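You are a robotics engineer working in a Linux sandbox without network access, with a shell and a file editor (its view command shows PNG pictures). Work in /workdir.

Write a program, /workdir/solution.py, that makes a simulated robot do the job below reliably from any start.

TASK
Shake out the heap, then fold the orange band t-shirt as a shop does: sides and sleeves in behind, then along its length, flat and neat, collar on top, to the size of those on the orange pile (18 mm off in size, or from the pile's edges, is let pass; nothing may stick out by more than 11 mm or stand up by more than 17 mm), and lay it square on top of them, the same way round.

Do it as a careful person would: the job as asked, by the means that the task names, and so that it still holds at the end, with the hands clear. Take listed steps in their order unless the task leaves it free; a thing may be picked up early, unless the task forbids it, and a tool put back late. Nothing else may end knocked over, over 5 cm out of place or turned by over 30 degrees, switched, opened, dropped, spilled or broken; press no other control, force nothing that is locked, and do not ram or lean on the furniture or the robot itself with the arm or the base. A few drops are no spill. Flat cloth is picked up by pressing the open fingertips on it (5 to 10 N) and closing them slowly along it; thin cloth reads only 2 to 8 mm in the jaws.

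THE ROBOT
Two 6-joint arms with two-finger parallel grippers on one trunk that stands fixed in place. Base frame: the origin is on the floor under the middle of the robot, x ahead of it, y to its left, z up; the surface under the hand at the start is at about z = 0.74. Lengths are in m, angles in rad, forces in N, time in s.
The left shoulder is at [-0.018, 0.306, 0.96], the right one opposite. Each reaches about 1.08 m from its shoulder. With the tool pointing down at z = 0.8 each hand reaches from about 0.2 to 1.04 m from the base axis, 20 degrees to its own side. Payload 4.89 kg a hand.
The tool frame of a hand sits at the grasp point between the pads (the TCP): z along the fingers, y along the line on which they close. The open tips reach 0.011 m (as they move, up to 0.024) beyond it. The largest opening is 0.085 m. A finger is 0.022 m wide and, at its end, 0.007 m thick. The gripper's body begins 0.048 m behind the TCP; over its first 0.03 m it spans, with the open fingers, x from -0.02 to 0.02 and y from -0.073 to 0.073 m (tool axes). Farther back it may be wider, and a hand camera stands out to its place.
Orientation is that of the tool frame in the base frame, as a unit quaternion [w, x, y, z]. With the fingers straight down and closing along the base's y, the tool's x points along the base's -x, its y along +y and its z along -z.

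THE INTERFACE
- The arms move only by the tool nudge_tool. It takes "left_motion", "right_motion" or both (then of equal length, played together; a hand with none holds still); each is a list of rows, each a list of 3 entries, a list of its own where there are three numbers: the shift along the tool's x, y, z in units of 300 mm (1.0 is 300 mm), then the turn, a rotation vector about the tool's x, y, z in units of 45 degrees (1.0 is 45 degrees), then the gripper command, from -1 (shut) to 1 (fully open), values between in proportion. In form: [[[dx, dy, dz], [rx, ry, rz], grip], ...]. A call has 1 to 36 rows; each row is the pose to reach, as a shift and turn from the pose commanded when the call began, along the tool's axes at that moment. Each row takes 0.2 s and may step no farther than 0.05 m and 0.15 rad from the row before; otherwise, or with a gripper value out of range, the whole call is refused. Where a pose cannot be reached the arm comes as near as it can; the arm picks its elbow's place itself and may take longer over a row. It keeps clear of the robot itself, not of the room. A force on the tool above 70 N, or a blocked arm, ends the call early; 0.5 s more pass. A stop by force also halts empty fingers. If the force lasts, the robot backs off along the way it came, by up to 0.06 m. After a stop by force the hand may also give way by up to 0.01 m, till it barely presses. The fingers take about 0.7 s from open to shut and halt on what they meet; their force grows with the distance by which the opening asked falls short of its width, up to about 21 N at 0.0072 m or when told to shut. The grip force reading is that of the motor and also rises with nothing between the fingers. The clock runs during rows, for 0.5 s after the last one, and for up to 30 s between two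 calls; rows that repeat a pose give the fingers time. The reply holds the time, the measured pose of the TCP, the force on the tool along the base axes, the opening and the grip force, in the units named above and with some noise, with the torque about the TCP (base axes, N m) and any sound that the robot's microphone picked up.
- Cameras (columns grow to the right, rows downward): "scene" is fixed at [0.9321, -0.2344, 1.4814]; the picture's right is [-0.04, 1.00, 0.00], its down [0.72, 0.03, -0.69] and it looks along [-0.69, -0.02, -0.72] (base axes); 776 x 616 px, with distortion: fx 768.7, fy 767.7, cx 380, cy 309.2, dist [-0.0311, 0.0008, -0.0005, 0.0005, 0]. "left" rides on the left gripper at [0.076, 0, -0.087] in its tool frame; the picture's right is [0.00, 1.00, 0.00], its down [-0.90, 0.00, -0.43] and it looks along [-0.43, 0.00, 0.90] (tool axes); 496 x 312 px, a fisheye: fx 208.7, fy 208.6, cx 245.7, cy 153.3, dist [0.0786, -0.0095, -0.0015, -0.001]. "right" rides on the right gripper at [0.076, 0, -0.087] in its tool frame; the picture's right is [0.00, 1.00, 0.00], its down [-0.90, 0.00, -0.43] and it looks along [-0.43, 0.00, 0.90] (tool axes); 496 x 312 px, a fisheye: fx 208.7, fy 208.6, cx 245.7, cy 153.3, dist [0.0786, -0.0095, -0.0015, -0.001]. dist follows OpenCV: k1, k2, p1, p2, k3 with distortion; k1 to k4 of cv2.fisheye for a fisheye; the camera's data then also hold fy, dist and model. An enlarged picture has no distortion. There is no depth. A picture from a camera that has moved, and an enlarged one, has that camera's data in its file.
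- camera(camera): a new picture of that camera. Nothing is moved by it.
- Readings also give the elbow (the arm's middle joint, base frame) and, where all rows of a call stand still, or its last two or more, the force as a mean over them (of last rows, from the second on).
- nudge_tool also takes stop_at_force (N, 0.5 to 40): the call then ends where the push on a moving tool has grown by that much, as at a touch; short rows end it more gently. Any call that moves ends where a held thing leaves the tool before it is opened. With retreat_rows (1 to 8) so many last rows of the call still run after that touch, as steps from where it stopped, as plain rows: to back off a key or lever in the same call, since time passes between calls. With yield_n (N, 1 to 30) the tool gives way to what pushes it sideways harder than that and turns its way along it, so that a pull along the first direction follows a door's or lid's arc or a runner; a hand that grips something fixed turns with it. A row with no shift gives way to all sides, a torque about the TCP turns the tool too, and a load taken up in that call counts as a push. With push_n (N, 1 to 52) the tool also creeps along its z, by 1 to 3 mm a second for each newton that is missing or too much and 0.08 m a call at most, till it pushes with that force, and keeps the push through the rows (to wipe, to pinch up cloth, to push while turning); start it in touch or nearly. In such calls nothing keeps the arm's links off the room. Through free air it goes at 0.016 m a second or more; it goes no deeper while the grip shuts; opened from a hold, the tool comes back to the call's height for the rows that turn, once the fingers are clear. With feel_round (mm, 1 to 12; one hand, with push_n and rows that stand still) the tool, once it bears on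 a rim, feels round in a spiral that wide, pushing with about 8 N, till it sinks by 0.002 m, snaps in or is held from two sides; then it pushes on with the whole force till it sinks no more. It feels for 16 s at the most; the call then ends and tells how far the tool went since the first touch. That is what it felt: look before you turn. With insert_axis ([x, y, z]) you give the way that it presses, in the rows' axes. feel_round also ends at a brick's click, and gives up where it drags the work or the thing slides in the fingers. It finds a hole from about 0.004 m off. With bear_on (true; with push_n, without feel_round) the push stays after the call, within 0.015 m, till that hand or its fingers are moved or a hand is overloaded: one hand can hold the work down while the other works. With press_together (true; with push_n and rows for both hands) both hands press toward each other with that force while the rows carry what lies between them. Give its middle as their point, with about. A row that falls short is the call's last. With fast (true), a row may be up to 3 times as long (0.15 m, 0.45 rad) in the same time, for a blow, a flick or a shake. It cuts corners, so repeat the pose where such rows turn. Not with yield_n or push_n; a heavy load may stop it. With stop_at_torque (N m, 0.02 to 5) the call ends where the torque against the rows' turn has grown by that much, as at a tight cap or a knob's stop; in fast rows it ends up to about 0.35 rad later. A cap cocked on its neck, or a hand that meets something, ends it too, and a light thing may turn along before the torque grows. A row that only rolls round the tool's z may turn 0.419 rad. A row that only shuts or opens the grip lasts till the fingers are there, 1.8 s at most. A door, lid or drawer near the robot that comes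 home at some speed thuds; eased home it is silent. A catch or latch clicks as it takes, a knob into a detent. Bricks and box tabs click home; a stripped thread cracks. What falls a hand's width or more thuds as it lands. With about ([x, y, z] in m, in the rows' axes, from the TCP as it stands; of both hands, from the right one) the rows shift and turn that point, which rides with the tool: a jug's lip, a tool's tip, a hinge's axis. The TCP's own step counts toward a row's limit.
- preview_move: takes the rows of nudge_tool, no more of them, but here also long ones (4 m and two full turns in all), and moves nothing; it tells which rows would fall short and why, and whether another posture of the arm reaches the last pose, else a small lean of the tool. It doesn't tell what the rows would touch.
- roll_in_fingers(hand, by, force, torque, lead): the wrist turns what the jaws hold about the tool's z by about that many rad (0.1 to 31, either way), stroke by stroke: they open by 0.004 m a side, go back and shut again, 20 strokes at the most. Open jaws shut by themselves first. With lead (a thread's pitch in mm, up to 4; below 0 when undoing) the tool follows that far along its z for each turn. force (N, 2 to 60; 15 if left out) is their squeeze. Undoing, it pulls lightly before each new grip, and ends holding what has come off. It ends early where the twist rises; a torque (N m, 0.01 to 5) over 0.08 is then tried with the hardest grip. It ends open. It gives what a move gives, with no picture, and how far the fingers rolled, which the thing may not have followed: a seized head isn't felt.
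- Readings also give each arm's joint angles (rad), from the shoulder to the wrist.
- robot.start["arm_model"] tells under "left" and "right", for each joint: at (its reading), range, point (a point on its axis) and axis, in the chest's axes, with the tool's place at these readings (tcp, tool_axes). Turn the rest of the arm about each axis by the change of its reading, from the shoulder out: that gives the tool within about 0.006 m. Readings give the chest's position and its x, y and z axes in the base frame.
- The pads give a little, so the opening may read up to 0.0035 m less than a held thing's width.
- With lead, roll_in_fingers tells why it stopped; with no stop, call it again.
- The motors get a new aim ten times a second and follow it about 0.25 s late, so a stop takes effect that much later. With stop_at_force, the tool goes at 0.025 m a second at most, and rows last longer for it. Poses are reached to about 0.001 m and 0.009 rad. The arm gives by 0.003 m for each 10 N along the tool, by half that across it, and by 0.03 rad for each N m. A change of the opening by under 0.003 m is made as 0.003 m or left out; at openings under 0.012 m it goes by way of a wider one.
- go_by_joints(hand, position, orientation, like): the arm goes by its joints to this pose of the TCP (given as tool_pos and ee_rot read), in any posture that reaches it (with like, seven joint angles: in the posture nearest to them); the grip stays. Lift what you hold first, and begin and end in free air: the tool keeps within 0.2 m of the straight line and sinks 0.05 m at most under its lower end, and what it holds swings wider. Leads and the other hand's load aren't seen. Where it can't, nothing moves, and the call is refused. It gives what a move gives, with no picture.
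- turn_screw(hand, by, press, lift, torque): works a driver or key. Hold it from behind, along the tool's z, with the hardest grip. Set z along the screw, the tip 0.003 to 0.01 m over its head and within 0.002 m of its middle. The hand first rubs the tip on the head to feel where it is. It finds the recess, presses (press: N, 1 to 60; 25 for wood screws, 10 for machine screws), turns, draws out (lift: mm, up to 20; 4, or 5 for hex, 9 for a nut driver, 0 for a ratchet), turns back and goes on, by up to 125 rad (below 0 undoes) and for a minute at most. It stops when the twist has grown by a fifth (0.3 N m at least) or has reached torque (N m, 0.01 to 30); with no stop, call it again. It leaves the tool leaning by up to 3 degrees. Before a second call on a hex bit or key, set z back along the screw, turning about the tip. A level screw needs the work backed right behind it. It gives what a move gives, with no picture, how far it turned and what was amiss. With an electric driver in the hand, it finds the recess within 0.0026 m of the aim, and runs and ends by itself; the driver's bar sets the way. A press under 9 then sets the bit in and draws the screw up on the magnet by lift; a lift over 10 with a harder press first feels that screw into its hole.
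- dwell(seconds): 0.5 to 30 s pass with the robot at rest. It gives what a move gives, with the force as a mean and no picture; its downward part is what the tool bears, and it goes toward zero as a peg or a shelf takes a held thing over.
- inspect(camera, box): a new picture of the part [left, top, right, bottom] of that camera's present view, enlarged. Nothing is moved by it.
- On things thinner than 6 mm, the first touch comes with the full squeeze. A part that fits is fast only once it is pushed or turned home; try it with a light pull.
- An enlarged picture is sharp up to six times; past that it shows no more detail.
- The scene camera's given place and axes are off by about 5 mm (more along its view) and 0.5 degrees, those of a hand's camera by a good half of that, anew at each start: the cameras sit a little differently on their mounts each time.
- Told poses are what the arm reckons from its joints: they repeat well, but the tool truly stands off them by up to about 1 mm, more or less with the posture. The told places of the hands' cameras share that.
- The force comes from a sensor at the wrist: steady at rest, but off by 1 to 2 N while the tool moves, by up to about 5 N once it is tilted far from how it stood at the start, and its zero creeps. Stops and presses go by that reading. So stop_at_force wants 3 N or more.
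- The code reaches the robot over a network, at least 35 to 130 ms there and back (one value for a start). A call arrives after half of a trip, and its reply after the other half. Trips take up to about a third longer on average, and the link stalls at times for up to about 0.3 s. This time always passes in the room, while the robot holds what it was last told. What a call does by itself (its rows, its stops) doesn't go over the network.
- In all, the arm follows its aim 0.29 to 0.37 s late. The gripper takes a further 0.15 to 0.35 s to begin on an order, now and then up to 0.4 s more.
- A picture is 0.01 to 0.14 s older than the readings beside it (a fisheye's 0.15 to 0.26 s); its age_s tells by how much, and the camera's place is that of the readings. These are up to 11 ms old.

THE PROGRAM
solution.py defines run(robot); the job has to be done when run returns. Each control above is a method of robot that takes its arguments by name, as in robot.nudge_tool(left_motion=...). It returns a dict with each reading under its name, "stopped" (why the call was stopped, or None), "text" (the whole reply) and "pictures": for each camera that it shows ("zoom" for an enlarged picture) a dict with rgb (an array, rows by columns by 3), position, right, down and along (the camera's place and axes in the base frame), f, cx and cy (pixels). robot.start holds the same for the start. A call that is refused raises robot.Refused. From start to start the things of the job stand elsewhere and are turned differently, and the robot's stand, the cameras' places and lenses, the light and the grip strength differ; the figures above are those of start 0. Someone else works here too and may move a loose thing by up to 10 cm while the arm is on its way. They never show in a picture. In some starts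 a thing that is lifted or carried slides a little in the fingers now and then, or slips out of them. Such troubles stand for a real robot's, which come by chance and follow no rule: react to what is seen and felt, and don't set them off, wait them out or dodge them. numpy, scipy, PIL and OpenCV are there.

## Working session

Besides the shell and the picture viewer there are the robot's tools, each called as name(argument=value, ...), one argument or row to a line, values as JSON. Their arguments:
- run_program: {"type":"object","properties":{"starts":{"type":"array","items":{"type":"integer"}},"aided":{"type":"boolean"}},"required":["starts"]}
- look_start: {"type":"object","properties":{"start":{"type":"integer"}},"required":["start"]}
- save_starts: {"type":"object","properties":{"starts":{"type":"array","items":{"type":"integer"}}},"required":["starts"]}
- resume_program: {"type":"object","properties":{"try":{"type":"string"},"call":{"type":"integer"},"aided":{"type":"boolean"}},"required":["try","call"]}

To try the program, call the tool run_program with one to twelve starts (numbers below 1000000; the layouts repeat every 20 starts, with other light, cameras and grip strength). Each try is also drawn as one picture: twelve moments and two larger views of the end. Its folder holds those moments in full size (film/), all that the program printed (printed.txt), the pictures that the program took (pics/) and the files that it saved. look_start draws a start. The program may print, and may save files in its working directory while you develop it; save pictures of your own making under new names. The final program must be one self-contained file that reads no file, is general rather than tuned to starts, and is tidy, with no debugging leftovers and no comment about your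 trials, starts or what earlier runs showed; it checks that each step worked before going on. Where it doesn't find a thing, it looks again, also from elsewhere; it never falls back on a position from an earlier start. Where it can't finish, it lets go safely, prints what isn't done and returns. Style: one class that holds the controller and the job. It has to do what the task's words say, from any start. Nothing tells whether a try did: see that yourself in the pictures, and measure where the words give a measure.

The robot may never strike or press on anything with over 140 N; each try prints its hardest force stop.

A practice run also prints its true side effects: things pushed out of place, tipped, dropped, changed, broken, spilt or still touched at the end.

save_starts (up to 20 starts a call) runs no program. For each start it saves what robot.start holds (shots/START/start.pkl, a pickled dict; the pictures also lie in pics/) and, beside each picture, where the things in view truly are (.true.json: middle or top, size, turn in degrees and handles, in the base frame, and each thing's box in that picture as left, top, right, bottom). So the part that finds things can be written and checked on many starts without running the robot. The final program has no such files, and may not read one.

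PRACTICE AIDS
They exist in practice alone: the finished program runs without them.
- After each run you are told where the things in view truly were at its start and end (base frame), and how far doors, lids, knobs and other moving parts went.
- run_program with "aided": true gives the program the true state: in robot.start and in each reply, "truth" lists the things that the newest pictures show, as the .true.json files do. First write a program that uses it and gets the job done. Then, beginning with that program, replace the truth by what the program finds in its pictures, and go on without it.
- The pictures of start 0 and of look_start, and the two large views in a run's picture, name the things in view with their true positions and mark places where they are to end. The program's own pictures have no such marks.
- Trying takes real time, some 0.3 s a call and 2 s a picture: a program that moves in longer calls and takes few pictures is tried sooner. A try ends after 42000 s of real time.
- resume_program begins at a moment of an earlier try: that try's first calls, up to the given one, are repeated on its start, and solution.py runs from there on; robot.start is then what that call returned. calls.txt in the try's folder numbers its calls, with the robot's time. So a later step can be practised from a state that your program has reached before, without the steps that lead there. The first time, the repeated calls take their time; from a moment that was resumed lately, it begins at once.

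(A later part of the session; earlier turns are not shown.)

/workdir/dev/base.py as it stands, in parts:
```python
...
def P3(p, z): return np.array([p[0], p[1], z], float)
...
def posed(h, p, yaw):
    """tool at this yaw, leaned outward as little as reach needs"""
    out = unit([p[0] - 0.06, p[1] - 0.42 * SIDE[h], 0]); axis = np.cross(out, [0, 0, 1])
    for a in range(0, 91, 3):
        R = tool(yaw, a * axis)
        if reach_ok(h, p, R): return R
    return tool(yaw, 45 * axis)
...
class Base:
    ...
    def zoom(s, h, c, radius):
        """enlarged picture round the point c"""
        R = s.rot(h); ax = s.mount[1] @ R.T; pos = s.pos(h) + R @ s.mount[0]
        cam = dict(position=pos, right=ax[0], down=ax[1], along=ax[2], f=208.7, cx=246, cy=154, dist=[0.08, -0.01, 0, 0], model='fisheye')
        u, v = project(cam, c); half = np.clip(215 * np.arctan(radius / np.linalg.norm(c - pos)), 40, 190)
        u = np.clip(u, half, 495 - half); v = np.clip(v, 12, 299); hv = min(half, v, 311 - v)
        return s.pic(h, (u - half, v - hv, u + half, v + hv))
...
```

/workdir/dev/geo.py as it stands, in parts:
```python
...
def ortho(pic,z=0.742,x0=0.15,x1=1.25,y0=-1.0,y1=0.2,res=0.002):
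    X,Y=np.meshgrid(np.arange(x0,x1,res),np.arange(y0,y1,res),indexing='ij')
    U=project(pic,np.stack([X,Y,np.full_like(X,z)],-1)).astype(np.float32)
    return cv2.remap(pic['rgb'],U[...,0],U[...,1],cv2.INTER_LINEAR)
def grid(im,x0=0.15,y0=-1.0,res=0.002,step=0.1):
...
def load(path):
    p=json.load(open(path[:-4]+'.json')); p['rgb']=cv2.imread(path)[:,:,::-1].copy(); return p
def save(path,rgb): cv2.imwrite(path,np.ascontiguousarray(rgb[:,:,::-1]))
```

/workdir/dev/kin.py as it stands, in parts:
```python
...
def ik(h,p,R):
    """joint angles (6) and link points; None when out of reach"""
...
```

```bash
cd /workdir/dev; cat > sheet.py <<'EOF'
import sys,glob,cv2,numpy as np
# sheet.py run starts(comma) names(comma) [scale] [crop x0,x1,y0,y1]
run,starts,names=sys.argv[1],sys.argv[2].split(','),sys.argv[3].split(',')
sc=float(sys.argv[4]) if len(sys.argv)>4 else 0.6
x0,x1,y0,y1=map(float,sys.argv[5].split(',')) if len(sys.argv)>5 else (0.25,1.0,-0.75,0.15)
cols=[]
for s in starts:
    col=[]
    for n in names:
        f=glob.glob(f'/workdir/runs/{run}*start{s}*/v_{n}.png'); im=cv2.imread(f[0]) if f else np.zeros((550,600,3),np.uint8)
        k=im.shape[0]/1.1; im=cv2.resize(im[int((x0-.15)*k):int((x1-.15)*k),int((y0+1)*k):int((y1+1)*k)],(int((y1-y0)*500*sc),int((x1-x0)*500*sc)),interpolation=cv2.INTER_AREA)
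        cv2.putText(im,f'{s}:{n}',(3,13),0,0.45,(0,255,255),1); col.append(im)
    cols.append(np.hstack(col))
if len(names)<=2 and len(cols)>3:
    n=4 if len(names)==1 else 2; cols+=[cols[0]*0]*(-len(cols)%n); cols=[np.hstack(cols[i:i+n]) for i in range(0,len(cols),n)]
cv2.imwrite('/workdir/dev/o.png',np.vstack(cols))
EOF
python3 sheet.py 004 100,101,102,103,104,106,109,111 0,1,2,3,4 0.62; grep -v "^    T" ../runs/004_start100/log.txt | cut -c1-175
```

```text
cfg 0.06 0 0
#1 [5s] t=1.6 view(3)  l [0.5,0.17,1.0] F[0.1,-0.3,0.0] w0.0853 | r [0.53,-0.451,1.2] F[-0.5,-0.7,0.0] w0.0853
#2 [7s] t=1.6 pic right  l [0.5,0.17,1.0] F[0.1,-0.3,0.0] w0.0853 | r [0.53,-0.451,1.2] F[-0.5,-0.7,0.0] w0.0853
    area 0.031688
#3 [35s] t=3.9 down(6)  l [0.501,0.17,1.0] F[0.0,-0.2,-0.2] w0.0853 | r [0.606,-0.372,0.766] F[0.0,-0.5,0.1] w0.0601
#4 [547s] t=12.5 pinch(7)  l [0.5,0.17,1.0] F[-0.2,0.0,0.1] w0.0853 | r [0.606,-0.372,0.766] F[0.4,-2.0,6.9] w0.0056
#5 [683s] t=15.4 lift(10)  l [0.5,0.17,1.0] F[0.1,-0.4,0.1] w0.0853 | r [0.501,-0.201,1.419] F[-0.4,-0.1,-1.4] w0.0053
#6 [688s] t=15.4 pic left  l [0.5,0.17,1.0] F[0.1,-0.4,0.1] w0.0853 | r [0.501,-0.201,1.419] F[-0.4,-0.1,-1.4] w0.0053
    held 0.0053
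#7 [803s] t=18.7 lay(12)  l [0.5,0.17,1.0] F[-0.5,0.3,-0.4] w0.0853 | r [0.878,-0.502,0.785] F[0.0,-0.2,-0.4] w0.0053
#8 [855s] t=20.7 open(2)  l [0.5,0.17,1.0] F[-0.3,0.0,-0.2] w0.0853 | r [0.878,-0.502,0.785] F[0.0,-0.6,0.1] w0.0496
#9 [860s] t=22.9 view(7)  l [0.5,0.17,1.0] F[-0.5,0.4,-0.1] w0.0853 | r [0.618,-0.282,1.279] F[0.3,-0.3,-0.1] w0.0853
#10 [862s] t=22.9 pic right  l [0.5,0.17,1.0] F[-0.5,0.4,-0.1] w0.0853 | r [0.618,-0.282,1.279] F[0.3,-0.3,-0.1] w0.0853
    area 0.050527999999999997
#11 [878s] t=25.2 down(6)  l [0.501,0.17,1.0] F[-0.2,0.2,-0.2] w0.0853 | r [0.588,-0.252,0.766] F[-0.1,-0.5,0.5] w0.0605
#12 [1092s] t=33.2 pinch(7)  l [0.5,0.17,1.0] F[-0.3,0.1,-0.1] w0.0853 | r [0.587,-0.252,0.766] F[-1.4,-0.8,7.2] w0.0071
#13 [1162s] t=36.0 lift(10)  l [0.5,0.17,1.0] F[-0.3,-0.2,-0.1] w0.0853 | r [0.598,-0.059,1.418] F[0.4,-0.2,-0.5] w0.0071
#14 [1165s] t=36.0 pic left  l [0.5,0.17,1.0] F[-0.3,-0.2,-0.1] w0.0853 | r [0.598,-0.059,1.418] F[0.4,-0.2,-0.5] w0.0071
    held 0.0071
#15 [1257s] t=39.6 lay(13)  l [0.501,0.17,1.0] F[-0.1,-0.4,0.1] w0.0853 | r [0.765,-0.598,0.784] F[-0.2,0.2,0.1] w0.0071
#16 [1310s] t=41.5 open(2)  l [0.5,0.17,1.0] F[0.2,-0.1,-0.1] w0.0853 | r [0.765,-0.598,0.784] F[0.4,0.1,-0.2] w0.0505
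#17 [1337s] t=43.7 view(7)  l [0.5,0.17,1.0] F[-0.4,0.1,-0.2] w0.0853 | r [0.62,-0.28,1.28] F[0.4,-0.2,0.0] w0.0853
#18 [1339s] t=43.7 pic right  l [0.5,0.17,1.0] F[-0.4,0.1,-0.2] w0.0853 | r [0.62,-0.28,1.28] F[0.4,-0.2,0.0] w0.0853
    area 0.059831999999999996
#19 [1356s] t=46.4 down(8)  l [0.707,-0.208,0.764] F[-0.4,-0.4,0.5] w0.0608 | r [0.796,-0.636,0.763] F[0.4,-0.6,0.1] w0.0605
#20 [1542s] t=53.0 pinch(7)  l [0.707,-0.208,0.764] F[-1.5,-1.4,6.7] w0.0043 | r [0.797,-0.637,0.764] F[1.0,0.3,8.4] w0.0047
#21 [1634s] t=55.6 lift2(9)  l [0.501,-0.021,1.247] F[0.1,-0.4,-0.6] w0.0043 | r [0.502,-0.46,1.247] F[0.1,-0.4,-0.3] w0.0047
#22 [1726s] t=58.2 stretch(11) STOP stopped in row 6 (right hand): the force on the tool changed by as much as was asked; the commanded pose now lies on the row's line, as far
    ! ["stopped in row 6 (right hand): the force on the tool changed by as much as was asked; the commanded pose now lies on the row's line, as far along as the tool got"]
    dist 0.4411713761653971 0.5123004782351858
#23 [1733s] t=58.2 pic scene  l [0.501,0.015,1.248] F[-0.1,-2.5,-0.4] w0.0043 | r [0.501,-0.497,1.248] F[0.3,2.6,-0.7] w0.0047
#24 [1775s] t=59.8 shake(3)  l [0.42,0.011,1.249] F[0.2,-1.7,-0.4] w0.0043 | r [0.42,-0.491,1.25] F[0.4,0.7,-0.6] w0.0047
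#25 [1870s] t=62.9 lay2(10)  l [0.759,0.01,0.78] F[0.1,-1.1,0.1] w0.0043 | r [0.758,-0.492,0.779] F[-0.4,1.1,-0.3] w0.0047
#26 [1916s] t=64.9 open(2)  l [0.76,0.01,0.78] F[-0.3,0.4,0.5] w0.0505 | r [0.758,-0.492,0.779] F[-0.5,-0.5,-0.2] w0.0499
#27 [1929s] t=67.4 view(7)  l [0.501,0.17,1.001] F[0.1,0.4,-0.2] w0.0853 | r [0.62,-0.281,1.281] F[-0.2,-0.2,-0.7] w0.0849
#28 [1931s] t=67.4 pic right  l [0.501,0.17,1.001] F[0.1,0.4,-0.2] w0.0853 | r [0.62,-0.281,1.281] F[-0.2,-0.2,-0.7] w0.0849
    area 0.106428
#29 [1957s] t=70.2 down(8)  l [0.552,-0.389,0.766] F[-0.1,0.1,2.5] w0.0608 | r [0.774,-0.486,0.765] F[-0.2,-0.4,-0.2] w0.0601
#30 [2232s] t=78.7 pinch(7)  l [0.553,-0.389,0.766] F[-0.8,0.7,6.8] w0.0025 | r [0.773,-0.486,0.766] F[-1.4,-0.5,7.8] w0.0056
#31 [2318s] t=81.5 lift2(9)  l [0.502,-0.119,1.247] F[0.2,-0.1,-0.2] w0.0025 | r [0.502,-0.362,1.248] F[0.4,-0.1,-1.2] w0.0037
#32 [2375s] t=83.4 stretch(11) STOP stopped in row 4 (left hand): the force on the tool changed by as much as was asked; the commanded pose now lies on the row's line, as far 
    ! ["stopped in row 4 (left hand): the force on the tool changed by as much as was asked; the commanded pose now lies on the row's line, as far along as the tool got"]
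    dist 0.2433607524277429 0.28160071022637706
#33 [2379s] t=83.4 pic scene  l [0.502,-0.1,1.248] F[0.1,-2.7,-0.2] w0.0025 | r [0.502,-0.381,1.248] F[0.4,2.4,-0.8] w0.004
#34 [2410s] t=85.0 shake(3)  l [0.421,-0.103,1.25] F[0.1,-1.4,-0.7] w0.0025 | r [0.42,-0.376,1.25] F[0.5,1.2,-0.9] w0.0037
#35 [2517s] t=88.8 lay2(10)  l [0.778,-0.104,0.78] F[0.2,-1.4,0.1] w0.0025 | r [0.781,-0.376,0.78] F[-0.4,1.6,-0.5] w0.0037
#36 [2569s] t=91.7 open(2)  l [0.778,-0.104,0.78] F[-0.3,0.3,0.0] w0.0496 | r [0.781,-0.376,0.781] F[-0.2,-0.3,0.1] w0.0505
#37 [2581s] t=94.8 view(6)  l [0.502,0.17,1.001] F[-0.4,0.5,0.3] w0.0853 | r [0.621,-0.279,1.279] F[0.0,0.1,-0.2] w0.0853
#38 [2583s] t=94.8 pic right  l [0.502,0.17,1.001] F[-0.4,0.5,0.3] w0.0853 | r [0.621,-0.279,1.279] F[0.0,0.1,-0.2] w0.0853
    area 0.126324
```

View /workdir/dev/o.png

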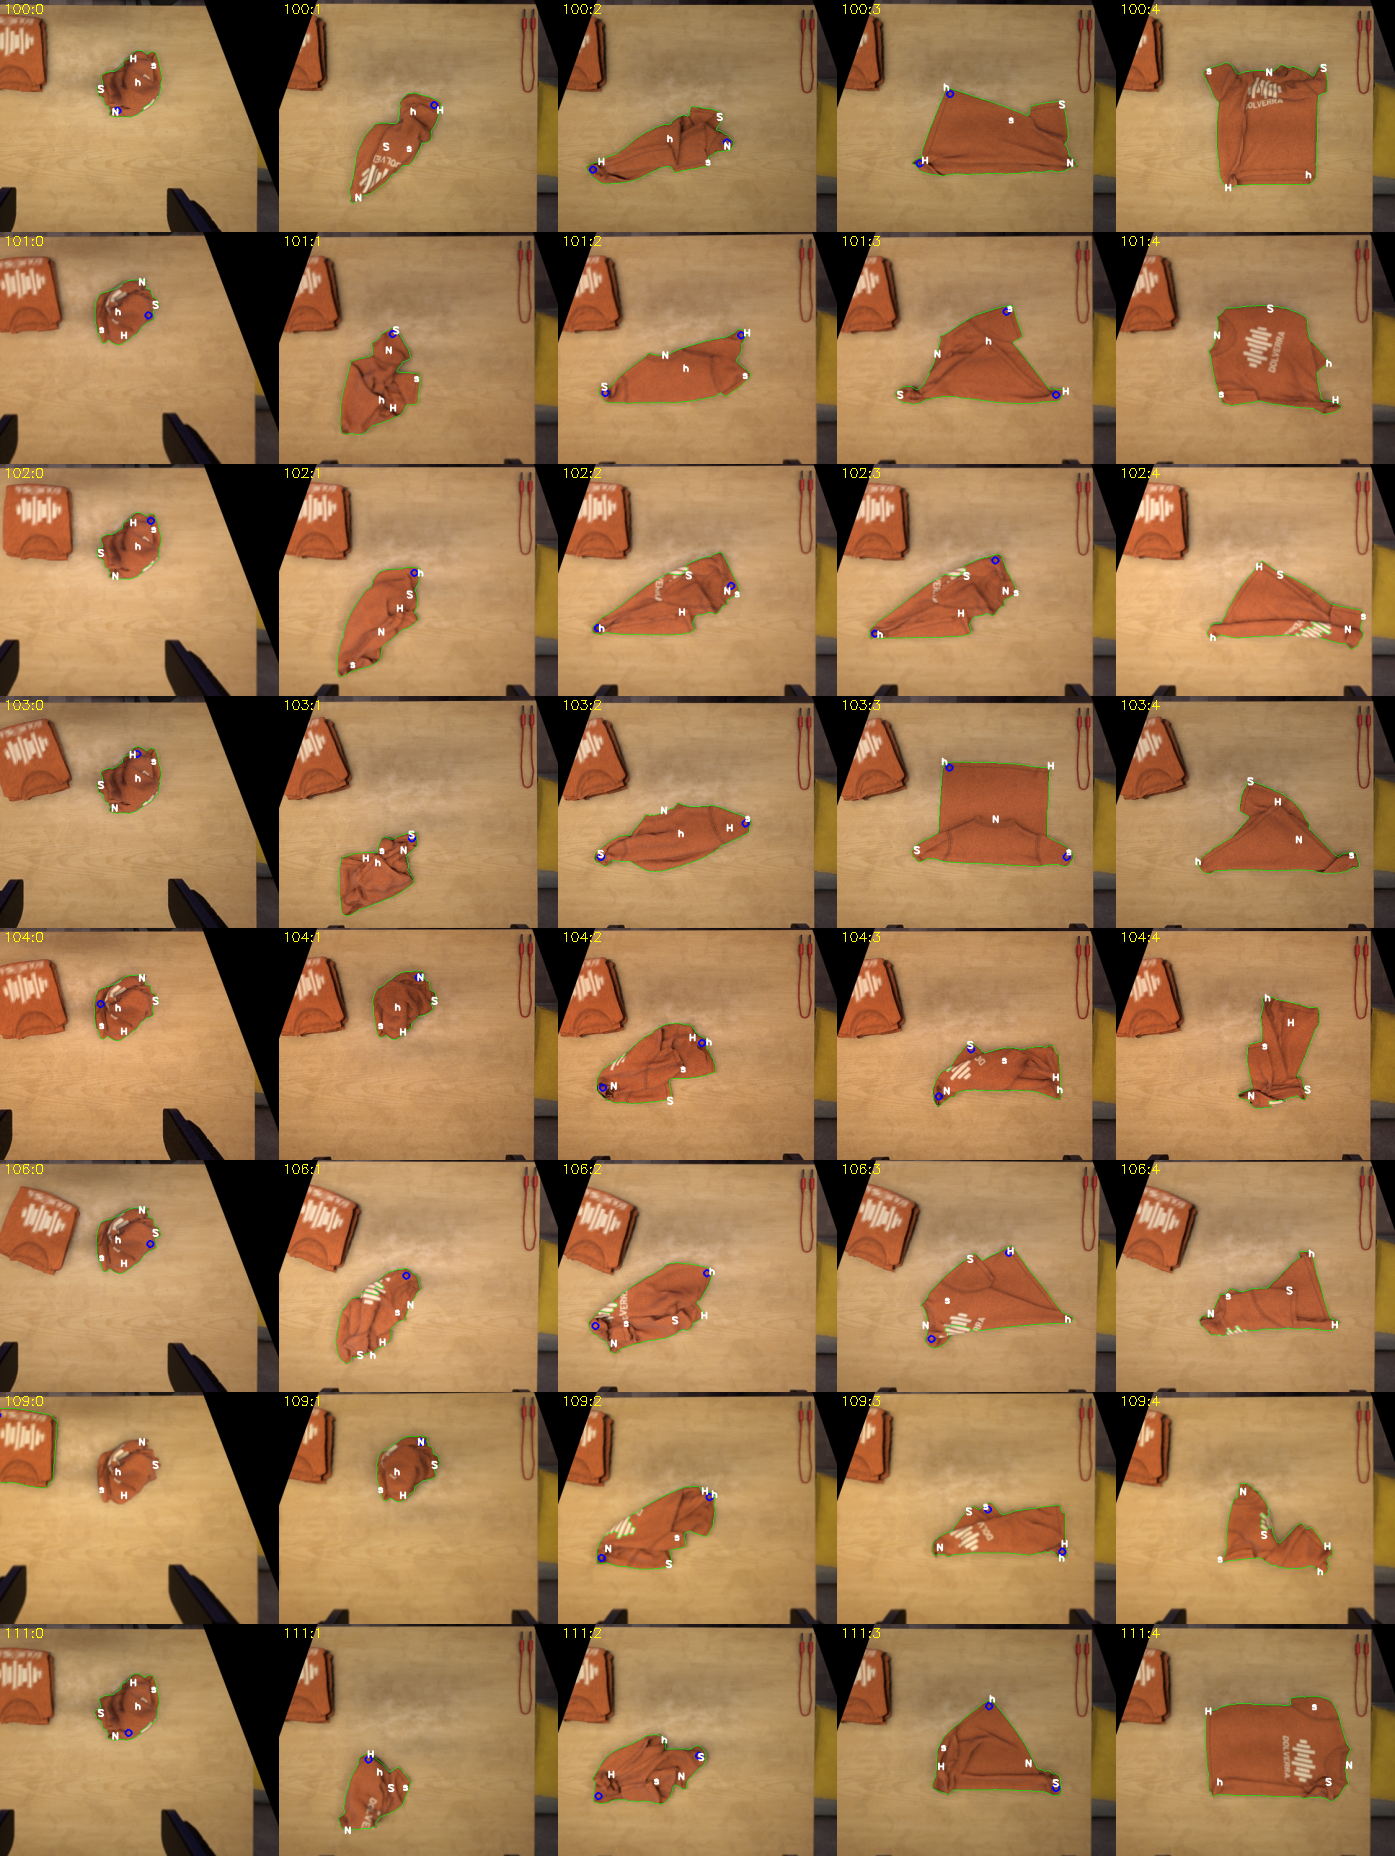

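```bash
cd /workdir/dev; python3 -c "
from geo import *; import glob
ims=[]
for s,i in ((103,-2),(100,-1),(111,-1),(101,-1),(100,-2),(101,-2)):
    fs=sorted(glob.glob(f'../runs/004_start{s}/pics/*zoom.png')); p=load(fs[i])
    ims.append(grid(ortho(p,0.743,0.35,0.92,-0.58,0.08,0.001),0.35,-0.58,0.001))
save('o.png',np.vstack([np.hstack(ims[:3]),np.hstack(ims[3:])]))
"; for s in 100 101 102 103 104 106 109 111; do echo "== $s $(head -1 ../runs/004_start$s/log.txt) $(tail -3 ../runs/004_start$s/log.txt | head -1 | cut -c1-14)"; grep -E "pinch|dist" ../runs/004_start$s/log.txt | sed -E 's/F\[[^,]*,[^,]*,/F/g; s/\[0\.[0-9]+,-?0\.[0-9]+,/z/g' | cut -c1-100; done; grep "    T" ../runs/004_start103/log.txt | tail -3 | head -1
```

```text
== 100 cfg 0.06 0 0 #38 [2583s] t=
#4 [547s] t=12.5 pinch(7)  l z1.0] F0.1] w0.0853 | r z0.766] F6.9] w0.0056
#12 [1092s] t=33.2 pinch(7)  l z1.0] F-0.1] w0.0853 | r z0.766] F7.2] w0.0071
#20 [1542s] t=53.0 pinch(7)  l z0.764] F6.7] w0.0043 | r z0.764] F8.4] w0.0047
    dist 0.4411713761653971 0.5123004782351858
#30 [2232s] t=78.7 pinch(7)  l z0.766] F6.8] w0.0025 | r z0.766] F7.8] w0.0056
    dist 0.2433607524277429 0.28160071022637706
== 101 cfg 0.045 0 2 #38 [2893s] t=
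#4 [631s] t=12.2 pinch(7)  l z1.001] F-0.3] w0.0852 | r z0.771] F7.0] w0.0072
#12 [1151s] t=30.7 pinch(7)  l z1.0] F-0.3] w0.0852 | r z0.766] F7.0] w0.004
#20 [1814s] t=55.2 pinch(7)  l z0.764] F6.9] w0.004 | r z0.768] F6.8] w0.006
    dist 0.47605488857444017 0.5529030113862647
#30 [2504s] t=78.9 pinch(7)  l z0.764] F7.2] w0.0044 | r z0.766] F9.9] w0.004
    dist 0.31163054423523495 0.36000513885221136
== 102 cfg 0.08 0 0 #39 [2312s] t=
#4 [529s] t=11.9 pinch(7)  l z1.0] F0.6] w0.0851 | r z0.766] F3.5] w0.0063
#12 [1056s] t=29.7 pinch(7)  l z1.0] F0.4] w0.0851 | r z0.765] F7.3] w0.0037
#20 [1367s] t=45.2 pinch(7) STOP stopped in row 3 (right hand): the held thing left the tool; the co
    dist 0.4505457139491283 0.6503001307088905
#31 [1765s] t=82.6 pinch(7)  l z0.766] F6.8] w0.007 | r z0.766] F7.0] w0.0048
    dist 0.45275630529550176 0.5050053564072365
== 103 cfg 0.06 1 2 #38 [3166s] t=
#4 [448s] t=7.7 pinch(7)  l z1.0] F0.3] w0.0853 | r z0.77] F8.2] w0.0071
#12 [1308s] t=29.3 pinch(7)  l z1.0] F0.4] w0.0853 | r z0.768] F8.0] w0.0069
#20 [1994s] t=51.7 pinch(7)  l z0.768] F6.6] w0.006 | r z0.768] F6.5] w0.0069
    dist 0.4786608650686344 0.49170025421998714
#30 [2837s] t=79.0 pinch(7)  l z0.767] F6.0] w0.0064 | r z0.766] F6.9] w0.0064
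    dist 0.47509315352127096 0.5037019455987837
== 104 cfg 0.045 1 0 #38 [2631s] t=
#4 [634s] t=11.5 pinch(7)  l z1.0] F0.1] w0.0851 | r z0.77] F8.4] w0.0016
#12 [924s] t=26.9 pinch(7)  l z1.0] F0.1] w0.0851 | r z0.768] F6.1] w0.0037
#20 [1367s] t=44.3 pinch(7)  l z0.769] F6.8] w0.0048 | r z0.768] F6.8] w0.0039
    dist 0.35011529666829616 0.3803003812777474
#30 [2214s] t=69.7 pinch(7)  l z0.767] F7.2] w0.0039 | r z0.768] F7.4] w0.0039
    dist 0.1829699226275592 0.1982085013313001
== 106 cfg 0.06 0 0 #38 [3103s] t=
#4 [632s] t=13.3 pinch(7)  l z1.0] F-0.9] w0.0853 | r z0.767] F7.5] w0.006
#12 [1210s] t=31.5 pinch(7)  l z1.0] F-0.5] w0.0853 | r z0.768] F7.4] w0.0084
#20 [1898s] t=55.6 pinch(7)  l z0.766] F7.0] w0.0043 | r z0.766] F7.7] w0.0043
    dist 0.39888853722654055 0.47591096856449944
#30 [2781s] t=81.5 pinch(7)  l z0.766] F6.3] w0.0043 | r z0.769] F6.7] w0.0076
    dist 0.37304563541196006 0.4127006421124154
== 109 cfg 0.06 1 2 #38 [2819s] t=
#4 [34s] t=7.2 pinch(7)  l z1.0] F-0.1] w0.0853 | r z0.801] F6.9] w0.0
#12 [654s] t=25.3 pinch(7)  l z1.0] F-0.9] w0.0853 | r z0.769] F6.8] w0.0057
#20 [1373s] t=49.2 pinch(7)  l z0.77] F7.1] w0.0076 | r z0.768] F7.0] w0.0043
    dist 0.39943532366615486 0.42001211887277734
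#30 [2345s] t=74.1 pinch(7)  l z0.772] F6.9] w0.0067 | r z0.767] F6.8] w0.0027
    dist 0.27490521250498534 0.35301429149540103
== 111 cfg 0.08 1 2 #38 [3480s] t=
#4 [850s] t=13.4 pinch(7)  l z1.0] F-0.2] w0.085 | r z0.774] F7.0] w0.0082
#12 [1498s] t=31.3 pinch(7)  l z1.0] F-0.3] w0.085 | r z0.774] F7.5] w0.007
#20 [2406s] t=54.6 pinch(7)  l z0.769] F7.8] w0.0074 | r z0.769] F6.5] w0.0039
    dist 0.3489965601241744 0.3665262200716342
#30 [3070s] t=77.1 pinch(7)  l z0.771] F6.5] w0.0082 | r z0.766] F8.2] w0.0043
    dist 0.34084052519428937 0.3536192302463202
    T {"own_corners": [[0.475,-0.065,0.75],[0.459,-0.406,0.751],[0.745,-0.495,0.758],[0.75,-0.003,0.754]],"neck": [0.646,-0.242,0.746],"lies_open": 0.68,"top_z": 0.764}
```

View /workdir/dev/o.png

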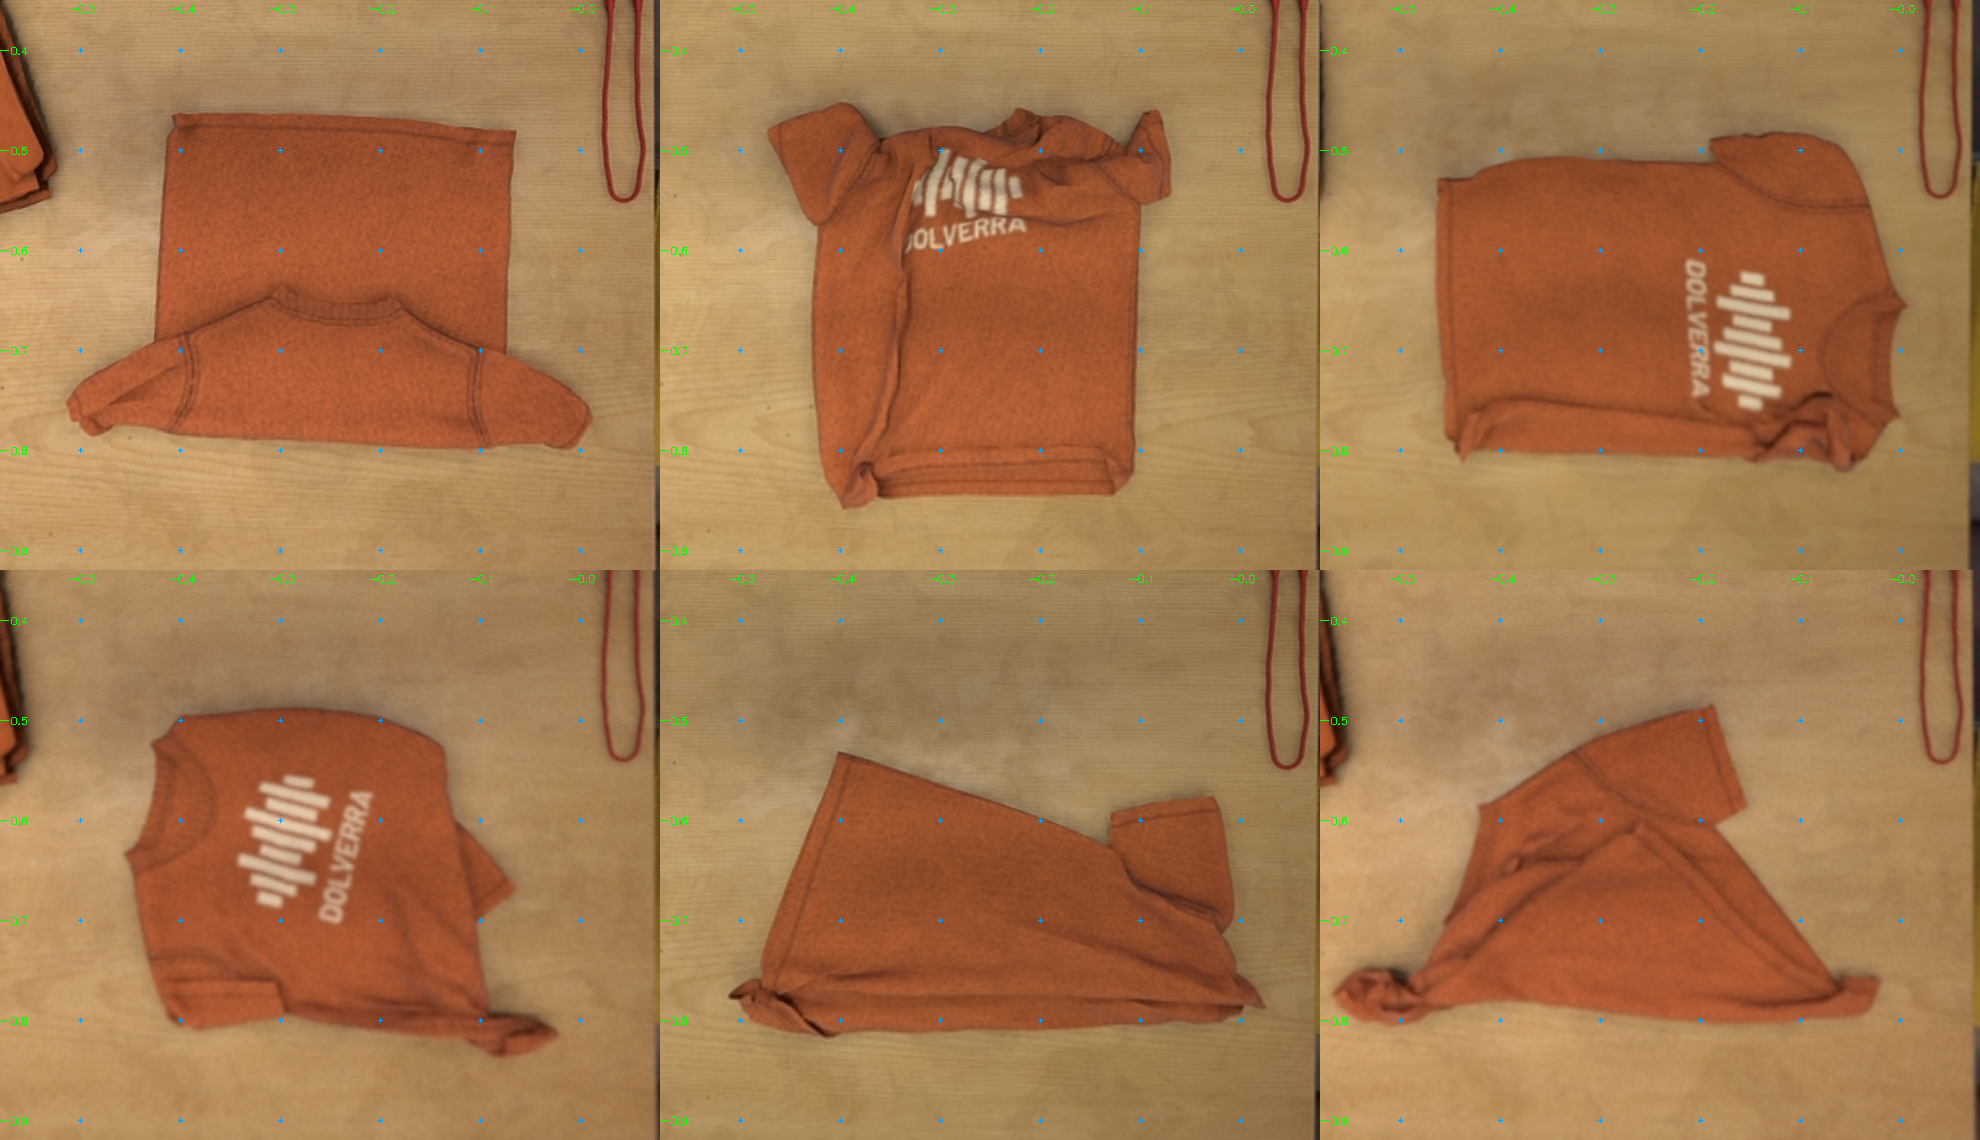

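```bash
cd /workdir/dev
cat >> kin.py <<'EOF'
def segdist(a,b,c,d):
    t=np.linspace(0,1,9)[:,None]; P=a+t*(b-a); e=d-c
    u=np.clip((P-c)@e/(e@e+1e-12),0,1)[:,None]
    return np.linalg.norm(P-(c+u*e),axis=1).min()
def caps(h,p,R):
    r=ik(h,p,R)
    if r is None: return None
    k=r[1]; z=R[:,2]; p=np.asarray(p)
    return [(k['base']-[0,0,0.16],k['base'],0.065),(k['base'],k['sh'],0.062),(k['sh'],k['el1'],0.058),(k['el1'],k['el2'],0.06),(k['el2'],k['w1'],0.045),(k['w1'],k['w2'],0.045),(k['w2'],k['w3'],0.045),(k['w3']-0.03*z,p-0.07*z,0.048),
            (p-0.07*z-0.04*R[:,1],p-0.07*z+0.04*R[:,1],0.025),(p-0.1*z,p-0.1*z+0.08*R[:,0],0.022)]
def clearance(pl,Rl,pr,Rr):
    A,B=caps('left',pl,Rl),caps('right',pr,Rr)
    if A is None or B is None: return -1
    return min(segdist(a,b,c,d)-r-q for a,b,r in A[4:] for c,d,q in B)if True else 0
EOF
cat > lay.py <<'EOF'
from base import *; from kin import clearance
def lean(R): return np.degrees(np.arccos(np.clip(-R[2,2],-1,1)))
def pair(pts):
    best=None
    for sw in (0,1):
        cl,le=9,0
        for a,b in pts:
            if sw: a,b=b,a
            Rl,Rr=posed('left',a,-30),posed('right',b,10)
            cl=min(cl,clearance(a,Rl,b,Rr)); le=max(le,lean(Rl),lean(Rr))
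        sc=min(cl,0.06)-le/600
        if best is None or sc>best[0]: best=(sc,sw,cl,le)
    return best
T=np.array([(0.172,0),(0.175,0.275),(0.212,0.256),(0.271,0.343),(0.15,0.425),(0.056,0.47)]); T=np.vstack([T,T[::-1]*[-1,1]])
out=[]
for th in range(0,360,15):
    v=np.array([np.cos(np.radians(th)),np.sin(np.radians(th))]); u=np.array([-v[1],v[0]]); bb=None
    for cx in np.arange(0.46,0.76,0.04):
        for cy in np.arange(-0.36,-0.1,0.04):
            W=lambda a,b,z=0.765: P3(np.array([cx,cy])+a*u+(b-0.235)*v,z)
            O=np.array([W(*p)[:2] for p in T]); O=np.vstack([O,(O+np.roll(O,1,0))/2])
            if O[:,0].min()<0.275 or O[:,1].max()>0.075 or np.any((O[:,0]<0.57)&(O[:,1]>0.015)) or np.any((O[:,0]<0.66)&(O[:,1]<-0.47)): continue
            r=[pair([(W(s*.16,.015),W(s*.225,.3)),(W(s*.05,.015),W(-s*.015,.3))]) for s in (1,-1)]+[pair([(W(.085,b),W(-.085,b)) for b in (.015,.455)])]
            sc=min(x[0] for x in r)
            if bb is None or sc>bb[0]: bb=(sc,cx,cy,r)
    if bb: print(th,np.round(bb[:3],3),[f'sw{x[1]} cl{x[2]:.3f} lean{x[3]:.0f}' for x in bb[3]])
EOF
time python3 lay.py
```

```text
0 [ 0.047  0.58  -0.2  ] ['sw0 cl0.104 lean0', 'sw0 cl0.059 lean0', 'sw0 cl0.047 lean0']
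15 [ 0.008  0.58  -0.24 ] ['sw1 cl0.135 lean0', 'sw0 cl0.018 lean6', 'sw0 cl0.052 lean0']
45 [-1.075  0.74  -0.2  ] ['sw1 cl0.169 lean6', 'sw0 cl-1.000 lean45', 'sw0 cl0.008 lean9']
60 [-1.075  0.66  -0.24 ] ['sw1 cl0.168 lean0', 'sw1 cl-1.000 lean45', 'sw0 cl-0.019 lean0']
75 [-0.01  0.62 -0.24] ['sw1 cl0.168 lean0', 'sw1 cl0.168 lean33', 'sw0 cl0.005 lean9']
90 [-0.035  0.66  -0.2  ] ['sw1 cl0.163 lean0', 'sw1 cl0.173 lean21', 'sw0 cl-0.005 lean18']
120 [-1.075  0.7   -0.2  ] ['sw1 cl0.119 lean0', 'sw1 cl0.134 lean3', 'sw0 cl-1.000 lean45']
135 [-1.075  0.62  -0.24 ] ['sw1 cl0.089 lean0', 'sw1 cl0.115 lean0', 'sw1 cl-1.000 lean45']
150 [-0.027  0.62  -0.24 ] ['sw1 cl0.076 lean0', 'sw1 cl0.105 lean0', 'sw1 cl0.053 lean48']
210 [-0.015  0.62  -0.2  ] ['sw0 cl0.129 lean45', 'sw0 cl0.127 lean0', 'sw1 cl0.031 lean0']
225 [-1.075  0.7   -0.24 ] ['sw0 cl-1.000 lean45', 'sw0 cl0.151 lean0', 'sw1 cl-0.000 lean0']
240 [-1.075  0.74  -0.24 ] ['sw0 cl-1.000 lean45', 'sw0 cl0.168 lean0', 'sw1 cl0.020 lean9']
255 [-0.006  0.7   -0.2  ] ['sw0 cl0.172 lean12', 'sw0 cl0.168 lean0', 'sw1 cl0.009 lean9']
270 [-0.106  0.74  -0.24 ] ['sw0 cl0.167 lean9', 'sw0 cl0.167 lean0', 'sw1 cl-0.011 lean57']
285 [-0.073  0.66  -0.2  ] ['sw0 cl0.169 lean0', 'sw0 cl0.169 lean0', 'sw1 cl-0.018 lean33']
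330 [-1.075  0.74  -0.2  ] ['sw0 cl0.110 lean6', 'sw0 cl0.110 lean0', 'sw0 cl-1.000 lean45']
345 [-1.075  0.7   -0.24 ] ['sw0 cl0.108 lean0', 'sw0 cl0.090 lean0', 'sw0 cl-1.000 lean45']
real	0m4.040s
user	0m4.068s
sys	0m0.077s
```

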